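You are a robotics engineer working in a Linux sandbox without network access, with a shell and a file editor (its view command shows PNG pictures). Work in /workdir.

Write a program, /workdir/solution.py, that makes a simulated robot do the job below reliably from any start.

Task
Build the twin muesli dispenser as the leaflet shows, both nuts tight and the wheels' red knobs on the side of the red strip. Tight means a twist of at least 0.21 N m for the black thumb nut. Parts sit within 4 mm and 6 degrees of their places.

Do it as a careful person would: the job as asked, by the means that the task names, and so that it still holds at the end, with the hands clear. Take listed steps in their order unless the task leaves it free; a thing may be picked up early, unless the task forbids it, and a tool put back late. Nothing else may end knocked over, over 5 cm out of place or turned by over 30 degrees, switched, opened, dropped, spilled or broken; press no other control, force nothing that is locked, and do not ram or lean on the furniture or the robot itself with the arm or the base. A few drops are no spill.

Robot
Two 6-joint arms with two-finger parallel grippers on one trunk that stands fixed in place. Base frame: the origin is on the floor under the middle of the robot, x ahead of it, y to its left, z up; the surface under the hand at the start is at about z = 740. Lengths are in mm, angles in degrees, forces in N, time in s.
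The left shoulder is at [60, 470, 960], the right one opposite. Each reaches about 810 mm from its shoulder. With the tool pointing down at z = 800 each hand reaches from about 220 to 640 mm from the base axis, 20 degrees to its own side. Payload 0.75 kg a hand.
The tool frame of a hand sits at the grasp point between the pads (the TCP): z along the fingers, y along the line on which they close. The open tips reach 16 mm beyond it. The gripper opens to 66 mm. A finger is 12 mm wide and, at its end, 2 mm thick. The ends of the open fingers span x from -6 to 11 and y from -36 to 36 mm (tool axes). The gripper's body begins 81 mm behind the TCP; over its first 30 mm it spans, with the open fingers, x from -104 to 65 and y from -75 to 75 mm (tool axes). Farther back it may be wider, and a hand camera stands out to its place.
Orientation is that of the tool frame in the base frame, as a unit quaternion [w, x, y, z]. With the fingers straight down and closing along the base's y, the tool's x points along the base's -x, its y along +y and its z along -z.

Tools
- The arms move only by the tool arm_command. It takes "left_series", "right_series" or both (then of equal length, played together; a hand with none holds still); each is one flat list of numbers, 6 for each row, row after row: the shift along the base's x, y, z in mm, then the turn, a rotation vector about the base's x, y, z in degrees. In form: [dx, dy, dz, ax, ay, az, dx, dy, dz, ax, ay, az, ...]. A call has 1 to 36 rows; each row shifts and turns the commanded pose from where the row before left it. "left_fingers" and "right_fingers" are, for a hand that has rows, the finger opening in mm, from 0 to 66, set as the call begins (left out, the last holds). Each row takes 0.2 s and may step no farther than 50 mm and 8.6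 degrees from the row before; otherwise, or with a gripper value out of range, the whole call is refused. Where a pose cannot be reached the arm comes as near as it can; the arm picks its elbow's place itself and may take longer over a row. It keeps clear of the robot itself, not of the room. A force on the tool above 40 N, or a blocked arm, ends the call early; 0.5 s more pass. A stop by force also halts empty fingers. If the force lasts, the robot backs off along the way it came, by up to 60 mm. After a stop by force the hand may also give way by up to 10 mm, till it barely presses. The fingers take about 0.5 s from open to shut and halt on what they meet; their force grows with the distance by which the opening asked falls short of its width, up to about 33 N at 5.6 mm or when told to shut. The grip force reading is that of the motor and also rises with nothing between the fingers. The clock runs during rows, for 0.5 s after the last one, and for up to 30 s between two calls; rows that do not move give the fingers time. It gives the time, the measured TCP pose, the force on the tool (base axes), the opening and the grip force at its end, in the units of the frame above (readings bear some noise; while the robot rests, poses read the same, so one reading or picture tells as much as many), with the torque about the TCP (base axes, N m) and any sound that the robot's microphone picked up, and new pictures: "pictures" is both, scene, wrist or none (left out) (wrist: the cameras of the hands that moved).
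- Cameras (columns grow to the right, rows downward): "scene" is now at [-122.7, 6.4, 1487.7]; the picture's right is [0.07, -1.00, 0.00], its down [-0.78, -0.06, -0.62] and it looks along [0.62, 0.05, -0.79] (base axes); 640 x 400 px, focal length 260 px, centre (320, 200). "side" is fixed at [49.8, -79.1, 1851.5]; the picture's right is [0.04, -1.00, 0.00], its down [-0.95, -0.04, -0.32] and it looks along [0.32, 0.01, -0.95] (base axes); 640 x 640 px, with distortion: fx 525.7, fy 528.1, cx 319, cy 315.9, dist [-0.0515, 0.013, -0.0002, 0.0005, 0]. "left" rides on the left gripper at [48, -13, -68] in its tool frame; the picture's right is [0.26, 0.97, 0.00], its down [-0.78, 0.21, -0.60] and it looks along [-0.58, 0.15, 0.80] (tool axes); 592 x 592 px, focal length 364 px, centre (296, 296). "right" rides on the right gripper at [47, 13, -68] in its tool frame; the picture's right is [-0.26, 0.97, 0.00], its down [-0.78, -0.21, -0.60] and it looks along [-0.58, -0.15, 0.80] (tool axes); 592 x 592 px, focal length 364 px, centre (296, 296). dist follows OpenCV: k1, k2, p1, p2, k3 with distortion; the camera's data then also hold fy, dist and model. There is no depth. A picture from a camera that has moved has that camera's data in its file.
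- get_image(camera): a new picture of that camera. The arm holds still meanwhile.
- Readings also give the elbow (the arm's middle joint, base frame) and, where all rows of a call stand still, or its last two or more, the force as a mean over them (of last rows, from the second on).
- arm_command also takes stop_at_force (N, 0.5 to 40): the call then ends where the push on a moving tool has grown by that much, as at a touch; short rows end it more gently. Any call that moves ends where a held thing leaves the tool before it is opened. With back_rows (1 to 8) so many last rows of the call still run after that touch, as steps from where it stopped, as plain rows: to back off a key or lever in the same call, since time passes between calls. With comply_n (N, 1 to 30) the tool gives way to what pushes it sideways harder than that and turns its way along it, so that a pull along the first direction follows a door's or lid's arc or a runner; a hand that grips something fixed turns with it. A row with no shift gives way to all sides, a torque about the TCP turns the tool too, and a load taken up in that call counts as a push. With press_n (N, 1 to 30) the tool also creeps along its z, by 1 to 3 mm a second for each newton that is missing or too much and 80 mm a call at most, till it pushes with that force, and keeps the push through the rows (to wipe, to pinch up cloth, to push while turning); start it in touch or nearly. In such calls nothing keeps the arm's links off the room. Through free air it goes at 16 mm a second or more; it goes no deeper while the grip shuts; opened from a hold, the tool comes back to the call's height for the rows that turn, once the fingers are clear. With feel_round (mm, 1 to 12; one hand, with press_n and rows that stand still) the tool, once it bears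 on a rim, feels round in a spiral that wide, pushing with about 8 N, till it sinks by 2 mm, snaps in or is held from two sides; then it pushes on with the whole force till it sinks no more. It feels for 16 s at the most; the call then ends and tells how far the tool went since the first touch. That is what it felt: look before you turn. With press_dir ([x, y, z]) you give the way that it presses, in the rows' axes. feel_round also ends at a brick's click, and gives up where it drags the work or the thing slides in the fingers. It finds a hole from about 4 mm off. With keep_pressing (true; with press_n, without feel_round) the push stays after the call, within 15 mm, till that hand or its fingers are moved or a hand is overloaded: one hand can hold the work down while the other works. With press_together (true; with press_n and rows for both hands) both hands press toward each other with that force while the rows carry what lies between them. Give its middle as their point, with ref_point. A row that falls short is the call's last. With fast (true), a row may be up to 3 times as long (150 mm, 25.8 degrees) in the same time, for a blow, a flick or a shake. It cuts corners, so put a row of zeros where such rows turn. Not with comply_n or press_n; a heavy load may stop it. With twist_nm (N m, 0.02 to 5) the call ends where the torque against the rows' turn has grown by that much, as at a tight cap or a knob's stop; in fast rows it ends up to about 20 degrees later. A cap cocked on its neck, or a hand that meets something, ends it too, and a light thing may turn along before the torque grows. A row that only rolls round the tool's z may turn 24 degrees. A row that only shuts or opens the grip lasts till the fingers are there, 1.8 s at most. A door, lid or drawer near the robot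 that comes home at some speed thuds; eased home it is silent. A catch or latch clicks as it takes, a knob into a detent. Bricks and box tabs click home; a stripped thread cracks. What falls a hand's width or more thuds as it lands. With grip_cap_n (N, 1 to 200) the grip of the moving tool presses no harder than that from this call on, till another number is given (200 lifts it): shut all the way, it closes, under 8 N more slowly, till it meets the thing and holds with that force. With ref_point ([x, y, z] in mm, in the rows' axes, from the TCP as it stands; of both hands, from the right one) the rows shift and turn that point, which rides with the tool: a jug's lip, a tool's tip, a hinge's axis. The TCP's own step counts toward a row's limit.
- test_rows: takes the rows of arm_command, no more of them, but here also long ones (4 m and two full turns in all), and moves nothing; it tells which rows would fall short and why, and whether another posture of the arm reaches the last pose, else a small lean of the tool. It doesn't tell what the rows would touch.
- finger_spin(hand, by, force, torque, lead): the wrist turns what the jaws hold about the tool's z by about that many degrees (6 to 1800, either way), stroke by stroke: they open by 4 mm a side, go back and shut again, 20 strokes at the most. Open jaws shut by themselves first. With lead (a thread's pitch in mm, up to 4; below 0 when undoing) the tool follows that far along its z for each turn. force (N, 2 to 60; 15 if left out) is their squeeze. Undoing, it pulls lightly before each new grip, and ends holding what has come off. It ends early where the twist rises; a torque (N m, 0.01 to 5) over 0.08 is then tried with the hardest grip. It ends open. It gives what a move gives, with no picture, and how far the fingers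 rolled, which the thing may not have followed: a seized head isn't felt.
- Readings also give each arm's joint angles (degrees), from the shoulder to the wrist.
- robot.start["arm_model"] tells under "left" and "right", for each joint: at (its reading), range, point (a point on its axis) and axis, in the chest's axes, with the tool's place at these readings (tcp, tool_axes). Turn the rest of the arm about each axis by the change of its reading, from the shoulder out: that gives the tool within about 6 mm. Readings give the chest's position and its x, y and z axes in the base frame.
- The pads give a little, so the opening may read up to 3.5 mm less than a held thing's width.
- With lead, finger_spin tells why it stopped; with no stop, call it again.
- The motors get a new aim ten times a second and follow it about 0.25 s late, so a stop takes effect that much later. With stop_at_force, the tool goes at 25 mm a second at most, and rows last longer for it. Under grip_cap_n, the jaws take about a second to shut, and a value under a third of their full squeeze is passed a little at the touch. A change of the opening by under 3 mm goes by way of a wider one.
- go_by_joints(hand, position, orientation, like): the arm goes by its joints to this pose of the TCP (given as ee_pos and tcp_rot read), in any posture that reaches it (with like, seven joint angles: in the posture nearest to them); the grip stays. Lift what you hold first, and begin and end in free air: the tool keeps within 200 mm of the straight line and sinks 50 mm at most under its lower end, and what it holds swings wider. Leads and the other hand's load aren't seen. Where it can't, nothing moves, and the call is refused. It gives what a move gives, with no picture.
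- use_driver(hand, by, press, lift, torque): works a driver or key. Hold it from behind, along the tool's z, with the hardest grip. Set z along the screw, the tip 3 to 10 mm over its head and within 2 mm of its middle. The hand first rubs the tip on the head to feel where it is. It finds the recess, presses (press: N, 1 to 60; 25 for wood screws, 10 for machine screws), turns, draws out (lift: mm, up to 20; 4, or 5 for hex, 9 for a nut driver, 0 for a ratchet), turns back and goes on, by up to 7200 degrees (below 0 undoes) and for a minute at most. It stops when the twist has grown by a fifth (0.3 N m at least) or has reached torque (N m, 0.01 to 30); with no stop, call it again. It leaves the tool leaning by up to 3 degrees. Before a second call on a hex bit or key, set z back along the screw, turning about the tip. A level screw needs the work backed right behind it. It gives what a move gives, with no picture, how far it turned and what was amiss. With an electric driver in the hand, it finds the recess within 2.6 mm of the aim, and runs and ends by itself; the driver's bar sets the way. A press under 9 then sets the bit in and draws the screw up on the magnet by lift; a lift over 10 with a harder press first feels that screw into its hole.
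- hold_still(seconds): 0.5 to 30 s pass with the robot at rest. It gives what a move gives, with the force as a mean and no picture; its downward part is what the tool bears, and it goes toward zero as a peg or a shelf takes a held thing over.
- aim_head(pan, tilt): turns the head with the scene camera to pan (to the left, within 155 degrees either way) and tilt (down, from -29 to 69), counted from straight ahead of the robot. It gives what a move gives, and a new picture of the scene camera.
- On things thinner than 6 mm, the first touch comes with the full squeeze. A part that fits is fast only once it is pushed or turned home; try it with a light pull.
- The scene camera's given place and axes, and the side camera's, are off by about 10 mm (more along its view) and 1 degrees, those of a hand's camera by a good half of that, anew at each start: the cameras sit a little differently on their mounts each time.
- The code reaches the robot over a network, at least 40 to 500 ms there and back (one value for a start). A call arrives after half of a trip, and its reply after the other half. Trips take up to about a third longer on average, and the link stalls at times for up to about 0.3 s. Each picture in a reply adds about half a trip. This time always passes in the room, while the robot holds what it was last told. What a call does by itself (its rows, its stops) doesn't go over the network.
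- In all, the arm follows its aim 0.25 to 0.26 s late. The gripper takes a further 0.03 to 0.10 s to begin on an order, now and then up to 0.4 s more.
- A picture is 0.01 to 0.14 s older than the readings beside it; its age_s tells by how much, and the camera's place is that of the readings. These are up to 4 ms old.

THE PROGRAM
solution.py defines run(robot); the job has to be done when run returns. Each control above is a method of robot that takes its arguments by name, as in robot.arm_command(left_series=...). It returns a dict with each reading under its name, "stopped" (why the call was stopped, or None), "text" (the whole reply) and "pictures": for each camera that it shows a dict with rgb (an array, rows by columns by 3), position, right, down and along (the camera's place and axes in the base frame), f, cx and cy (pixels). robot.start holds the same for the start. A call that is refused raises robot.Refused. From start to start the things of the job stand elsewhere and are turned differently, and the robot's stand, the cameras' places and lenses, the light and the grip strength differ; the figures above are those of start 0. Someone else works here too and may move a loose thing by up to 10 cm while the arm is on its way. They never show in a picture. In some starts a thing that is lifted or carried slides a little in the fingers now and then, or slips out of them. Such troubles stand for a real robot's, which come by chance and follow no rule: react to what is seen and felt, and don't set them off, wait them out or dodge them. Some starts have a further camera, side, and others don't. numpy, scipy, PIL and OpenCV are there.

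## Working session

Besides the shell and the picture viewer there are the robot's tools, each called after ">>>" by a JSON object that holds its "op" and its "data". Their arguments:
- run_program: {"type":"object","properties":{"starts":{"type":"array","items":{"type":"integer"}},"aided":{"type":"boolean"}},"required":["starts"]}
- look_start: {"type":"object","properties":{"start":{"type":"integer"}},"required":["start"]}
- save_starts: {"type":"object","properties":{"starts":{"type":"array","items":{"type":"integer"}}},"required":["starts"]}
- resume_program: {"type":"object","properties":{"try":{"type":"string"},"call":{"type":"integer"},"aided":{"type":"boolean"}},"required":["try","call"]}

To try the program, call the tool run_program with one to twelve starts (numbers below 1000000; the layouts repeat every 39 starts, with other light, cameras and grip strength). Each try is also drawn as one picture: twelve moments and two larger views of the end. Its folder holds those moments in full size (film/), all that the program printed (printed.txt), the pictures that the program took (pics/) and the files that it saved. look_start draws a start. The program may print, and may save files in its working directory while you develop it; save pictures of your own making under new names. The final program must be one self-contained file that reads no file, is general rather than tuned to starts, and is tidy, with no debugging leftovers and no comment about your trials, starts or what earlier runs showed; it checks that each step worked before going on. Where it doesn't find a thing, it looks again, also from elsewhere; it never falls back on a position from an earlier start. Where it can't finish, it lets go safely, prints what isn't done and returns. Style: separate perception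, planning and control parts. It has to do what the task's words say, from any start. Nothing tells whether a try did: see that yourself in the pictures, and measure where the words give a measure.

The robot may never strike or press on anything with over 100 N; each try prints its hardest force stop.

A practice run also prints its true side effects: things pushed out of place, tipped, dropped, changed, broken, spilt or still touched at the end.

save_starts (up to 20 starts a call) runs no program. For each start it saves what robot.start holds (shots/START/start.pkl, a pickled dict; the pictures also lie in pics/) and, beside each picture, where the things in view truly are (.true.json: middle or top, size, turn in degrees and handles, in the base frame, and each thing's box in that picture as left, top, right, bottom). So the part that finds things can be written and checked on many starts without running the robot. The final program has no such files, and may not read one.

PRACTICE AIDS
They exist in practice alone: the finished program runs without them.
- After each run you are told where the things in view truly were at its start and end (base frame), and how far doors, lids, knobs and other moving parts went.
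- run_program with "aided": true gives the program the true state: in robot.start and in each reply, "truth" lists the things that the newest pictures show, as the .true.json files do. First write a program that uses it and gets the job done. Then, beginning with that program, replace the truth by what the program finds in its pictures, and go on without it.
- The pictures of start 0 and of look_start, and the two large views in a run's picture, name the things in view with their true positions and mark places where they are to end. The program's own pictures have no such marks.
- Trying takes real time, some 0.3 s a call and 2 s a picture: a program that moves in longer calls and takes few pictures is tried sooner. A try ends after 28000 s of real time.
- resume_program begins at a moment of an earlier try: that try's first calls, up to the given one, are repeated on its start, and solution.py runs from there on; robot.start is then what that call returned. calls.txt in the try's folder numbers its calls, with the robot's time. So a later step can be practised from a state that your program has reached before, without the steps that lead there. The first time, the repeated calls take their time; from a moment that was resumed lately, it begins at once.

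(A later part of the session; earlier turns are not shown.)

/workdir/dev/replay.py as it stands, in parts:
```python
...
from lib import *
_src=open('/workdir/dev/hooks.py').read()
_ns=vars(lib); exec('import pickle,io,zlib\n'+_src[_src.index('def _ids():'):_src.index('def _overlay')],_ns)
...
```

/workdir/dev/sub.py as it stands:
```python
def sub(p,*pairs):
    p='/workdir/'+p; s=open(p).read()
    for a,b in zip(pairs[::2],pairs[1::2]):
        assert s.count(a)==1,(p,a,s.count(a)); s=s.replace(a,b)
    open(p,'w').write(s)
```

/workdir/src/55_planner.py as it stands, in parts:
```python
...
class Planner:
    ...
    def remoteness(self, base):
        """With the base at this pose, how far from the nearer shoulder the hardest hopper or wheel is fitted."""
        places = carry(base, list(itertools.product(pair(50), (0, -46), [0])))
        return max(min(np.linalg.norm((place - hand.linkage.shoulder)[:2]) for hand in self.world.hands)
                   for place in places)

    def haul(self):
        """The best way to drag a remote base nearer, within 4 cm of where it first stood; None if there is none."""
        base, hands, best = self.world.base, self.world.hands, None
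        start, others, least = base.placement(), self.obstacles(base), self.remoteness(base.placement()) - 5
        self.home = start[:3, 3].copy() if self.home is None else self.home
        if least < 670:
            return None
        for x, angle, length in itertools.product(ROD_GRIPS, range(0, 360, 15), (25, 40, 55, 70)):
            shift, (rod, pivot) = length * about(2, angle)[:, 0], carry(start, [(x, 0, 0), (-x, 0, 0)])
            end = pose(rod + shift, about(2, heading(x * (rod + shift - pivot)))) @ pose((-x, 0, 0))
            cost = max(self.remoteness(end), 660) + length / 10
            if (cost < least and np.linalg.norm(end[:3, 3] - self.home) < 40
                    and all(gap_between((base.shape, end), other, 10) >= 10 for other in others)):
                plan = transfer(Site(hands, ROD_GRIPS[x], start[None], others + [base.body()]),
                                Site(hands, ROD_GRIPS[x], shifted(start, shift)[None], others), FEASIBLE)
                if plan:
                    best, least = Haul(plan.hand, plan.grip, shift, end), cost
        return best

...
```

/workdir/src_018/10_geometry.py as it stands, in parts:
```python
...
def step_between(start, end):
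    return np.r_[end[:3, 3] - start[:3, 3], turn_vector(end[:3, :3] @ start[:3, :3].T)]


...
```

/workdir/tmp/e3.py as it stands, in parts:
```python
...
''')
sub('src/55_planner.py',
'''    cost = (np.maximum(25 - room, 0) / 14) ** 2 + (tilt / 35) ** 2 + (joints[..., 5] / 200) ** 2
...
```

```bash
cd /workdir; cat src/60_arm.py; cat dev/hooks.py
```

```text
# ---------------------------------------------------------------------------
# Control: driving the soft joints onto their aims
# ---------------------------------------------------------------------------

class Setback(Exception):
    """Something did not go as planned."""


class Servo:
    """Learns how far each joint rests from its command: by a sag, by friction and by a wander that fades."""

    SAG = np.array([0.0, 0.18, 0.15, 0.45, 0.14, 0.0])
    FRICTION = np.array([0.11, 0.12, 0.48, 0.10, 0.14, 0.10])
    LOADED_FRICTION = np.array([0.0, 0.11, 0.0, 0.0, 0.0, 0.0])
    WANDER = np.array([0.13, 0.17, 0.28, 0.17, 0.22, 0.22])

    def __init__(self, linkage):
        self.linkage = linkage
        self.learned = np.zeros((6, 3))
        self.covariance = np.array([np.diag([0.15, 0.05, wander]) ** 2 for wander in self.WANDER])

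    def lag(self, joints, ways=0):
        loads = self.linkage.loads(joints)
        sag, friction, wander = self.learned.T
        friction = np.maximum(self.FRICTION + self.LOADED_FRICTION * np.abs(loads) + friction, 0.02)
        return self.SAG * loads + sag + wander - ways * friction

    def commands(self, start, postures):
        """The joint commands that lead through the postures, and the way that each joint moves last."""
        self.age(np.linalg.norm(np.diff([start, *postures], axis=0), axis=1).sum())
        commands, ways, reached = [], np.zeros(6), start
        for joints in postures:
            moving = np.abs(joints - reached) > 0.04
            ways, reached = np.where(moving, np.sign(joints - reached), ways), np.where(moving, joints, reached)
            commands.append(joints - self.lag(joints, ways))
        return commands, ways

    def age(self, travel):
        """With each motion the wander is partly drawn anew, and the sag changes a little."""
        kept = 0.25 + 0.35 * math.exp(-travel / 15)
        self.learned[:, 2] *= kept
        self.covariance *= np.outer([1, 1, kept], [1, 1, kept])
        self.covariance[:, 2, 2] += (1 - kept ** 2) * self.WANDER ** 2
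        self.loosen(0.005 + 0.007 * math.sqrt(travel))

    def loosen(self, sag):
        self.covariance[:, 0, 0] += sag ** 2

    def learn(self, errors, ways):
        for k in np.nonzero(ways)[0]:
            slopes = np.array([1.0, -ways[k], 1.0])
            shared = self.covariance[k] @ slopes
            gain = shared / (slopes @ shared + 0.08 ** 2)
            self.learned[k] += gain * np.clip(errors[k], -0.8, 0.8)
            self.covariance[k] -= np.outer(gain, shared)


class Arm:
    """Moves one hand. Its aims are true poses, as the world's belief has them."""

    def __init__(self, robot, world, hand):
        self.robot, self.world, self.hand, self.linkage = robot, world, hand, hand.linkage
        self.servo = Servo(hand.linkage)
        self.reply = robot.start
        self.picture = self.grip = None
        self.assume_command()

    def call(self, control, **arguments):
        """Uses one of the robot's controls and takes in its readings."""
        try:
            self.reply = getattr(self.robot, control)(**arguments)
        except self.robot.Refused as refusal:
            raise Setback(f"the robot refused a call ({refusal})") from None
        self.world.read(self.reply)
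        self.picture = (self.reply.get("pictures") or {}).get(self.hand.name)

    def assume_command(self):
        """After a motion of the robot's own, the command is only known to lie near the readings."""
        self.command = self.linkage.tool(self.hand.joints - self.servo.lag(self.hand.joints))
        self.trusted_rows = 0

    def synchronise(self):
        """In free air, sets the command anew by an absolute move to where the hand is, if it may have drifted."""
        if self.trusted_rows <= 0:
            self.servo = Servo(self.linkage)
            self.assume_command()
            quaternion = np.roll(Rotation.from_matrix(self.command[:3, :3]).as_quat(), 1)
            like = np.insert(self.hand.joints * self.linkage.senses, 2, 0.0)
            self.call("go_by_joints", hand=self.hand.name, position=self.command[:3, 3].tolist(),
                      orientation=quaternion.tolist(), like=like.tolist())
            self.trusted_rows = 1200

    def play(self, poses, opening=None, picture=False, **options):
        """Commands one pose for each row. Gives the reason if the robot stopped early."""
        name, poses = self.hand.name, subdivided([self.command] + poses, 48.0, 8.4)
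        if opening is not None:
            options[f"{name}_fingers"] = opening
        for first in range(0, len(poses), 36):
            path = [self.command] + poses[first:first + 36]
            rows = np.concatenate([step_between(a, b) for a, b in zip(path, path[1:])]).round(5)
            pictures = "wrist" if picture and first + 36 >= len(poses) else "none"
            self.call("arm_command", **{f"{name}_series": rows.tolist()}, pictures=pictures, **options)
            self.command, self.trusted_rows = path[-1], self.trusted_rows - len(path)
            if self.reply["stopped"]:
                self.assume_command()
                return self.reply["stopped"]
        return None

    def paced(self, waypoints, pace):
        """Postures along the waypoints, so many mm a row at most, easing in and out."""
        path = [self.hand.joints]
        for joints in waypoints:
            path += list(np.linspace(path[-1], joints, math.ceil(np.abs(joints - path[-1]).max() / 3) + 2)[1:])
        tools = [self.linkage.tool(joints) for joints in path]
        steps = np.array([step_between(a, b) for a, b in zip(tools, tools[1:])])
        turning = np.maximum(np.linalg.norm(steps[:, 3:], axis=1), np.abs(np.diff(path, axis=0)).max(1))
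        rows = np.maximum(np.linalg.norm(steps[:, :3], axis=1) / pace, turning / min(7.0, pace / 3))
        marks = np.r_[0, np.cumsum(rows + 1e-9)]
        for count in itertools.count(1):
            speeds = np.minimum(np.arange(1, count + 1), np.arange(count, 0, -1)) * max(0.34, 5 / pace)
            covered = np.cumsum(np.minimum(speeds, 1))
            if covered[-1] >= marks[-1]:
                reached = covered / covered[-1] * marks[-1]
                return list(np.transpose([np.interp(reached, marks, column) for column in np.transpose(path)]))

    def follow(self, waypoints, pace, opening=None, picture=False, free=True):
        """Moves through postures. In free air it learns from where it ends, and leaves the joints at ease."""
        aim = waypoints[-1]
        commands, ways = self.servo.commands(self.hand.joints, self.paced(waypoints, pace))
        commands += commands[-1:] * 2 + [aim - self.servo.lag(aim)]
        stopped = self.play([self.linkage.tool(joints) for joints in commands], opening, picture)
        if stopped:
            raise Setback(f"the {self.hand.name} arm was stopped ({stopped})")
        if self.grip and not self.holds():
            raise Setback(f"the {self.hand.name} hand has lost its load")
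        if free:
            if np.linalg.norm(step_between(self.hand.tool(aim), self.hand.placement())[:3]) > 18:
                self.assume_command()
                raise Setback(f"the {self.hand.name} arm fell short of its aim")
            self.servo.learn(self.hand.joints - aim, ways)

    def postures(self, tools):
        """Postures along straight lines through some tool poses."""
        postures = [self.hand.joints_for(tool) for tool in subdivided([self.hand.placement()] + tools, 6.0, 6.0)]
        if min(map(self.linkage.room, postures)) < min(-7, self.linkage.room(self.hand.joints) - 1):
            raise Setback(f"the {self.hand.name} arm cannot reach its aim")
        return postures

    def line(self, tool, pace, picture=True, free=True):
        self.follow(self.postures([tool]), pace, None, picture, free)

    def arc(self, axis, angle):
        """Tool poses along a turn about a frame's z axis."""
        tool = inverse(axis) @ self.hand.placement()
        return [axis @ spun(2, part) @ tool for part in np.linspace(0, angle, math.ceil(abs(angle) / 8) + 1)[1:]]

    def screw(self, axis, tool, angle, **options):
        """Turns clockwise down a thread, from a tool pose in its frame. Tells whether the twist stopped it."""
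        postures = [self.hand.joints_for(axis @ pose(-THREAD_PITCH * part / 360 * UP, about(2, -part)) @ tool)
                    for part in np.linspace(0, angle, math.ceil(angle / 7) + 1)[1:]]
        commands = self.servo.commands(self.hand.joints, postures)[0]
        stopped = self.play([self.linkage.tool(joints) for joints in commands], **options)
        if stopped:
            self.command = self.linkage.tool(self.hand.joints)
        self.trusted_rows = 0
        return bool(stopped)

    def twist(self):
        """The torque against a clockwise turn, as the wrist's last motor feels it."""
        return -np.array(self.reply[f"{self.hand.name}_ft_torque"]) @ self.linkage.tool(self.hand.joints)[:3, 2]

    def set_fingers(self, opening, picture=False):
        self.play([self.command] * 4, opening, picture)

    def shut(self, grip):
        self.grip = grip
        self.set_fingers(0, picture=True)
        if not self.holds():
            raise Setback(f"the {self.hand.name} hand did not close on its part")

    def holds(self):
        return max(self.grip.width - 5.5, 0.8) < self.hand.opening < self.grip.width + 3

    def let_go(self):
        opening, self.grip = self.grip.opening, None
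        self.set_fingers(opening)

    def look(self, *focus):
        """Measures things in the newest picture of this hand. Gives those seen."""
        if self.picture is None:
            self.play([self.command], picture=True)
        picture, self.picture = self.picture, None
        return self.world.look(self.hand, picture, focus)




# ===== development hooks =====
import pickle, time, traceback, builtins, os, re, io, zlib, base64
np.set_printoptions(linewidth=200, suppress=True, precision=1)
_F = None; _TRUTH = {}
_S = dict(t=0, n=0, truth=[], k=0)
def log(*a):
    builtins.print('[%d %.0fs]' % (_S['n'], _S['t']), *a, file=_F, flush=True)
def print(*a):
    log('PRINT', *a); builtins.print('[%d]' % _S['n'], *a)
_NAMES = {'dispenser base': BASE, 'wooden yoke': YOKE, 'portion cup': CUP, 'black pillar': PILLAR, 'wheel chamber': CHAMBER, 'paddle wheel': WHEEL, 'clear hopper': HOPPER, 'hopper lid': LID, 'black thumb nut': NUT}
class Proxy:
    def __init__(s, robot): s._r = robot; s.start = robot.start; s.Refused = robot.Refused
    def __getattr__(s, name):
        f = getattr(s._r, name)
        def g(**kw):
            _S['n'] += 1
            if _S['t'] > _S['limit']: raise Overtime()
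            try: r = f(**kw)
            except Exception as e:
                log('REFUSED', name, e); raise
            _S['t'] = r.get('time', _S['t']); _S['r'] = r
            if r.get('pictures') and 'truth' in r: _S['truth'] = r['truth']; _TRUTH[_S['n']] = r['truth']
            extra = [l for l in r['text'].split('\n') if not re.match(r'(left_|right_|time:|chest|head pan|truth|(left|right) joints allow)', l) and l.strip()]
            if extra or r.get('stopped'): log('TEXT', name, ' / '.join(extra)[:400], '| stopped:', r.get('stopped'))
            if any('heard' in l for l in extra): builtins.print('[%d]' % _S['n'], [l for l in extra if 'heard' in l])
            return r
        return g
def _ids():
    ids = {('kind', k.name): k for k in KINDS}; ids.update({('shape', k.name): k.shape for k in KINDS})
    ids.update({('step', i): s for i, s in enumerate(STEPS)})
    ids.update({('class', n): c for n, c in globals().items() if isinstance(c, type) and c.__module__ == Kind.__module__})
    return ids
def _dump(job):
    ids = {id(v): k for k, v in _ids().items()}; ids[id(job.robot)] = ('robot',)
    for a in job.arms.values(): ids[id(a.reply)] = ('reply',)
    for a in job.arms.values():
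        if a.picture is not None: ids[id(a.picture)] = ('none',)
    class P(pickle.Pickler):
        def persistent_id(s, o): return ids.get(id(o))
    b = io.BytesIO(); P(b).dump(job); open('state%03d.bin' % _S['n'], 'wb').write(zlib.compress(b.getvalue()))
def _load(data, robot):
    ids = _ids(); ids.update({('robot',): robot, ('reply',): robot and robot.start, ('none',): None})
    class U(pickle.Unpickler):
        def persistent_load(s, k): return ids[k]
    return U(io.BytesIO(zlib.decompress(data))).load()
def _overlay(W, hand, picture, things, name):
    view = W.view(picture, hand.camera); im = picture['rgb'][..., ::-1].copy()
    for t in things:
        T = t.seen_from(hand.camera)[0]; o = Outline(view, t.shape, T, W.around(t, hand.camera))
        if len(o) < 3: continue
        o.search(T, 3); w = o.misfit(T, 1.2)[1] / o.weights
        for p, k in zip(view.project(carry(T, o.points)), w): cv2.circle(im, tuple(np.rint(p * 4).astype(int)), 3, (0, 255, 0) if k > .3 else (0, 0, 255), -1, cv2.LINE_AA, 2)
    cv2.imwrite(name, im, [cv2.IMWRITE_JPEG_QUALITY, 85])
_correct = Belief.correct
def correct(self, node, camera, s):
    if isinstance(node, Thing) and s.edges: _S.setdefault('c', []).append('%s%s %.2f/%d/%.0f' % ('*' if node.held() else '', node.kind.name[:3], s.support, s.edges, s.surprise))
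    return _correct(self, node, camera, s)
Belief.correct = correct
_wider = World.sight_wider
def sight_wider(self, view, camera, thing, sighting, *a):
    r = _wider(self, view, camera, thing, sighting, *a)
    if r is not sighting: _S.setdefault('c', []).append('WIDE(%.2f)' % (sighting.support if sighting else 0))
    return r
World.sight_wider = sight_wider
_ml = World.measure_landmark
def measure_landmark(self, view, camera, thing, *a):
    m = thing.misses; r = _ml(self, view, camera, thing, *a)
    if thing.misses > m: _S.setdefault('c', []).append('MISS:%s%d' % (thing.kind.name[:3], thing.misses))
    return r
World.measure_landmark = measure_landmark
_look = World.look; _LOOKS = []
def look(self, hand, picture, *a, **kw):
    _S['c'] = []; t0 = time.process_time(); seen = _look(self, hand, picture, *a, **kw); load = self.load(hand); txt = ''
    if load:
        g = _S.get('goal')
        if g is not None and np.linalg.norm((g() - load.placement())[:2, 3]) < 15: txt += ' off%s' % step_between(g(), load.placement())
        if _S.get('grip') is not None: txt += ' inhand%s' % step_between(pose(PAD), load.local @ _S['grip'].tool @ pose(PAD))
    elif _S.get('thing') is not None and _S.get('grip') is not None:
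        th = _S['thing']
        if th.parent is None or th.kind is NUT: txt += ' togo%s' % step_between(hand.placement() @ pose(PAD), th.placement() @ _S['grip'].tool @ pose(PAD))
        if th.kind is NUT and th.parent is self.base: txt += ' h %.2f base %s' % (th.local[2, 3] - NUT_SEAT, np.r_[self.base.local[:2, 3], heading(self.base.local[:, 0])])
    log(' look', hand.name[0], ' '.join(_S['c']), txt, 'F%s' % np.array(_S['r'][hand.name + '_wrist_force']).round(), 'op', hand.opening, 'unsure %s' % [t.kind.name for t in self.unsure()] if self.unsure() else '', '%.1fs' % (time.process_time() - t0))
    _LOOKS.append((_S['n'], hand.name, hand.opening, hand.camera.local.copy(), hand.joints.copy(), [(t.kind.name, t.seen_from(hand.camera)[0], t.held(), t in seen, t.parent is not None) for t in self.things if t.located]))
    _overlay(self, hand, picture, set(seen) | ({load} if load else set()) | {t for t in (a[0] if a else ()) if t is not None and t.located}, 'o%03d.jpg' % _S['n'])
    return seen
World.look = look
_glimpse = World.glimpse
def glimpse(self, picture):
    un = self.unsure(); _glimpse(self, picture)
    log('GLIMPSE', ['%s %s %.0f' % (t.kind.name, t.centre().round(), lean(t.local)) if t.located else t.kind.name + ' NONE' for t in un])
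    if len(un) < 6: log('  TRUE', [(t['name'], t['centre'], t['yaw'], t['tilt']) for t in _S['truth'] if _NAMES.get(t['name']) in [u.kind for u in un]])
World.glimpse = glimpse
_pick = pick
def pick(arm, thing, grip):
    _S.update(thing=thing, grip=grip, goal=None); T = grip.tool
    log('PICK', thing.kind.name, arm.hand.name, thing.centre(), 'lean %.0f' % lean(thing.placement()), 'tilt %.0f' % (180 - lean(thing.placement() @ T)), 'drop', grip.drop, 'q', arm.hand.joints)
    return _pick(arm, thing, grip)
_init = Insertion.__init__
def init(self, arm, goal, turn):
    _init(self, arm, goal, turn); _S.update(goal=self.target)
Insertion.__init__ = init
_press = Insertion.press
def press(self, height, pace, by_way_of=()):
    _press(self, height, pace, by_way_of); log('  PRESS', self.thing.kind.name, 'to %.1f %s -> h %.1f' % (height, 'circles' if by_way_of else '', self.height()), self.gaps()[:, 2] if self.goal.step else '')
Insertion.press = press
_confirm = Job.confirm
def confirm(self, thing, goal):
    log('PLACED', thing.kind.name, 'table' if goal.step is None else '', step_between(goal.placement(), thing.placement())); _S.update(thing=None, goal=None)
    return _confirm(self, thing, goal)
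Job.confirm = confirm
_tighten = Tightening.run
def tighten(self):
    arm, nut, stroke = self.arm, self.nut, self.stroke
    _S.update(thing=nut, grip=stroke.grip, goal=None); log('TIGHTEN', arm.hand.name, 'tilt %.0f' % (180 - lean(stroke.grip.tool)), 'angle', stroke.angle, 'q', arm.hand.joints)
    _tighten(self); _S.update(thing=None); builtins.print('[%d] twists' % _S['n'], ' '.join('%.2f' % t for t in self.twists[-4:]))
Tightening.run = tighten
_screw = Arm.screw
def screw(self, axis, tool, angle, **kw):
    q = self.hand.joints
    if _S.get('yaws') and self.twist() > 0.1: kw['picture'] = True
    r = _screw(self, axis, tool, angle, **kw)
    yaw = [t['yaw'] for t in _S['truth'] if 'nut' in t['name'] and np.linalg.norm(np.array(t['centre']) - axis[:3, 3]) < 50] if kw.get('picture') else ''
    log('  SCREW %.0f -> roll %.1f twist %.2f' % (angle, self.hand.joints[5] - q[5], self.twist()), 'op', self.hand.opening, yaw)
    return r
Arm.screw = screw
_print = print
def print(m):
    if m.startswith('Not done'): m = m[:60] + '...'
    if _S.get('last') != m: _print(m[:110])
    _S['last'] = m
class Overtime(BaseException): pass
_S['limit'] = 2600
def _dumping(name):
    f = getattr(Job, name)
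    def g(self, *a):
        log('STATE', name, *map(str, a)); _dump(self); return f(self, *a)
    setattr(Job, name, g)
for _n in 'install', 'fasten', 'clear_hands': _dumping(_n)
_prep = Planner.preparation
def preparation(self, agenda, settled, *a):
    t0 = time.process_time(); r = _prep(self, agenda, settled, *a)
    log('PREPARE', r[0] and (r[0].kind.name, r[0].centre(), r[1].local[:3, 3]), '%.0fs' % (time.process_time() - t0)); return r
Planner.preparation = preparation
_haul = Planner.haul
def haul(self):
    r = _haul(self); B = self.world.base.placement()
    log('HAUL', B[:2, 3], '%.1f' % heading(B[:, 0]), 'remote %.0f' % self.remoteness(B), r and (r.hand.name, r.shift, r.end[:2, 3], round(heading(r.end[:, 0]), 1), round(self.remoteness(r.end))), [(t['centre'], t['yaw']) for t in _S['truth'] if 'base' in t['name']])
    if r: _S.update(thing=self.world.base, grip=r.grip, goal=None)
    return r
Planner.haul = haul
_learn = Servo.learn
_SERVO = []
def learn(self, errors, ways):
    _SERVO.append((_S['n'], self.linkage.senses[0], errors, ways, self.learned.copy())); return _learn(self, errors, ways)
Servo.learn = learn
_run = run
def run(robot):
    global _F
    _F = open('log.txt', 'w'); t0 = time.time()
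    try: _run(Proxy(robot))
    except (Exception, Overtime) as e:
        log('EXC', traceback.format_exc()); builtins.print('EXC', repr(e))
    pickle.dump(_LOOKS, open('looks.pkl', 'wb')); pickle.dump(_SERVO, open('servo.pkl', 'wb')); pickle.dump(_TRUTH, open('truth.pkl', 'wb'))
    builtins.print('calls', _S['n'], 'sim %.0f real %.0f cpu %.0f' % (_S['t'], time.time() - t0, time.process_time()))
```

```bash
cd /workdir/dev; python - <<'E'
from sub import sub
import os
os.chdir('/workdir/dev')
sub('src/55_planner.py',
'''        """The best way to drag a remote base nearer, within 4 cm of where it first stood; None if there is none."""''',
'''        """The best way to drag a remote base nearer, by 4 cm and 20 degrees in all at most; None if there is none."""''',
'''        self.home = start[:3, 3].copy() if self.home is None else self.home
''','''        self.home = start.copy() if self.home is None else self.home
''',
'''            cost = max(self.remoteness(end), 660) + length / 10
            if (cost < least and np.linalg.norm(end[:3, 3] - self.home) < 40
''','''            cost, change = max(self.remoteness(end), 660) + length / 10, step_between(self.home, end)
            if (cost < least and np.linalg.norm(change[:3]) < 40 and abs(change[5]) < 20
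''')
E
cd /workdir; grep -n "def step_between" -A6 src/10_geometry.py; dev/mk.sh; cd dev; OMP_NUM_THREADS=1 python tmp/hl.py 2>/dev/null | tail -5; ls /workdir/tmp | head -50; cat /workdir/tmp/hl.py
```

```text
45:def step_between(start, end):
46-    return np.r_[end[:3, 3] - start[:3, 3], turn_vector(end[:3, :3] @ start[:3, :3].T)]
47-
48-
49-def subdivided(frames, shift, angle):
50-    """The frames after the first, with more in between so that no step shifts or turns farther than this."""
51-    path = []
D.pkl
P.pkl
a.png
a.txt
b.png
b.txt
c.png
cal0.pkl
clean.py
col.pkl
cupcases.pkl
cupfit.py
cupfit2.py
e1.py
e2.py
e3.py
edge.py
f0.png
f1.png
f10.png
f11.png
f12.png
f13.png
f14.png
f15.png
f16.png
f17.png
f18.png
f19.png
f2.png
f20.png
f21.png
f22.png
f23.png
f24.png
f25.png
f26.png
f27.png
f28.png
f29.png
f3.png
f30.png
f31.png
f32.png
f33.png
f34.png
f35.png
f36.png
f37.png
f38.png
from scene import *
for k in range(29):
    W,P,A=scene(k); out=[]
    for _ in range(2):
        t0=time.time(); r=P.haul(); out.append('%.0f'%P.remoteness(W.base.placement()))
        if not r: break
        out.append(str((r.hand.name,r.shift.round(),r.end[:2,3].round(),round(heading(r.end[:,0])),round(P.remoteness(r.end)),round(180-lean(r.grip.tool)),round(time.time()-t0,1)))); W.base.local=r.end
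    print(k,*out,end=' | ')
from replay import state
J=state('019_start56',14); W=J.world; n=max(W.all(NUT),key=lambda t:t.centre()[0]); s=J.planner.site(n); p=transfer(s,s); print(p and (p.cost/2,p.hand.name,180-lean(p.grip.tool)))
th,g=J.planner.preparation(J.agenda,J.settled); print(th.kind.name,th.centre(),g.local[:3,3])
```

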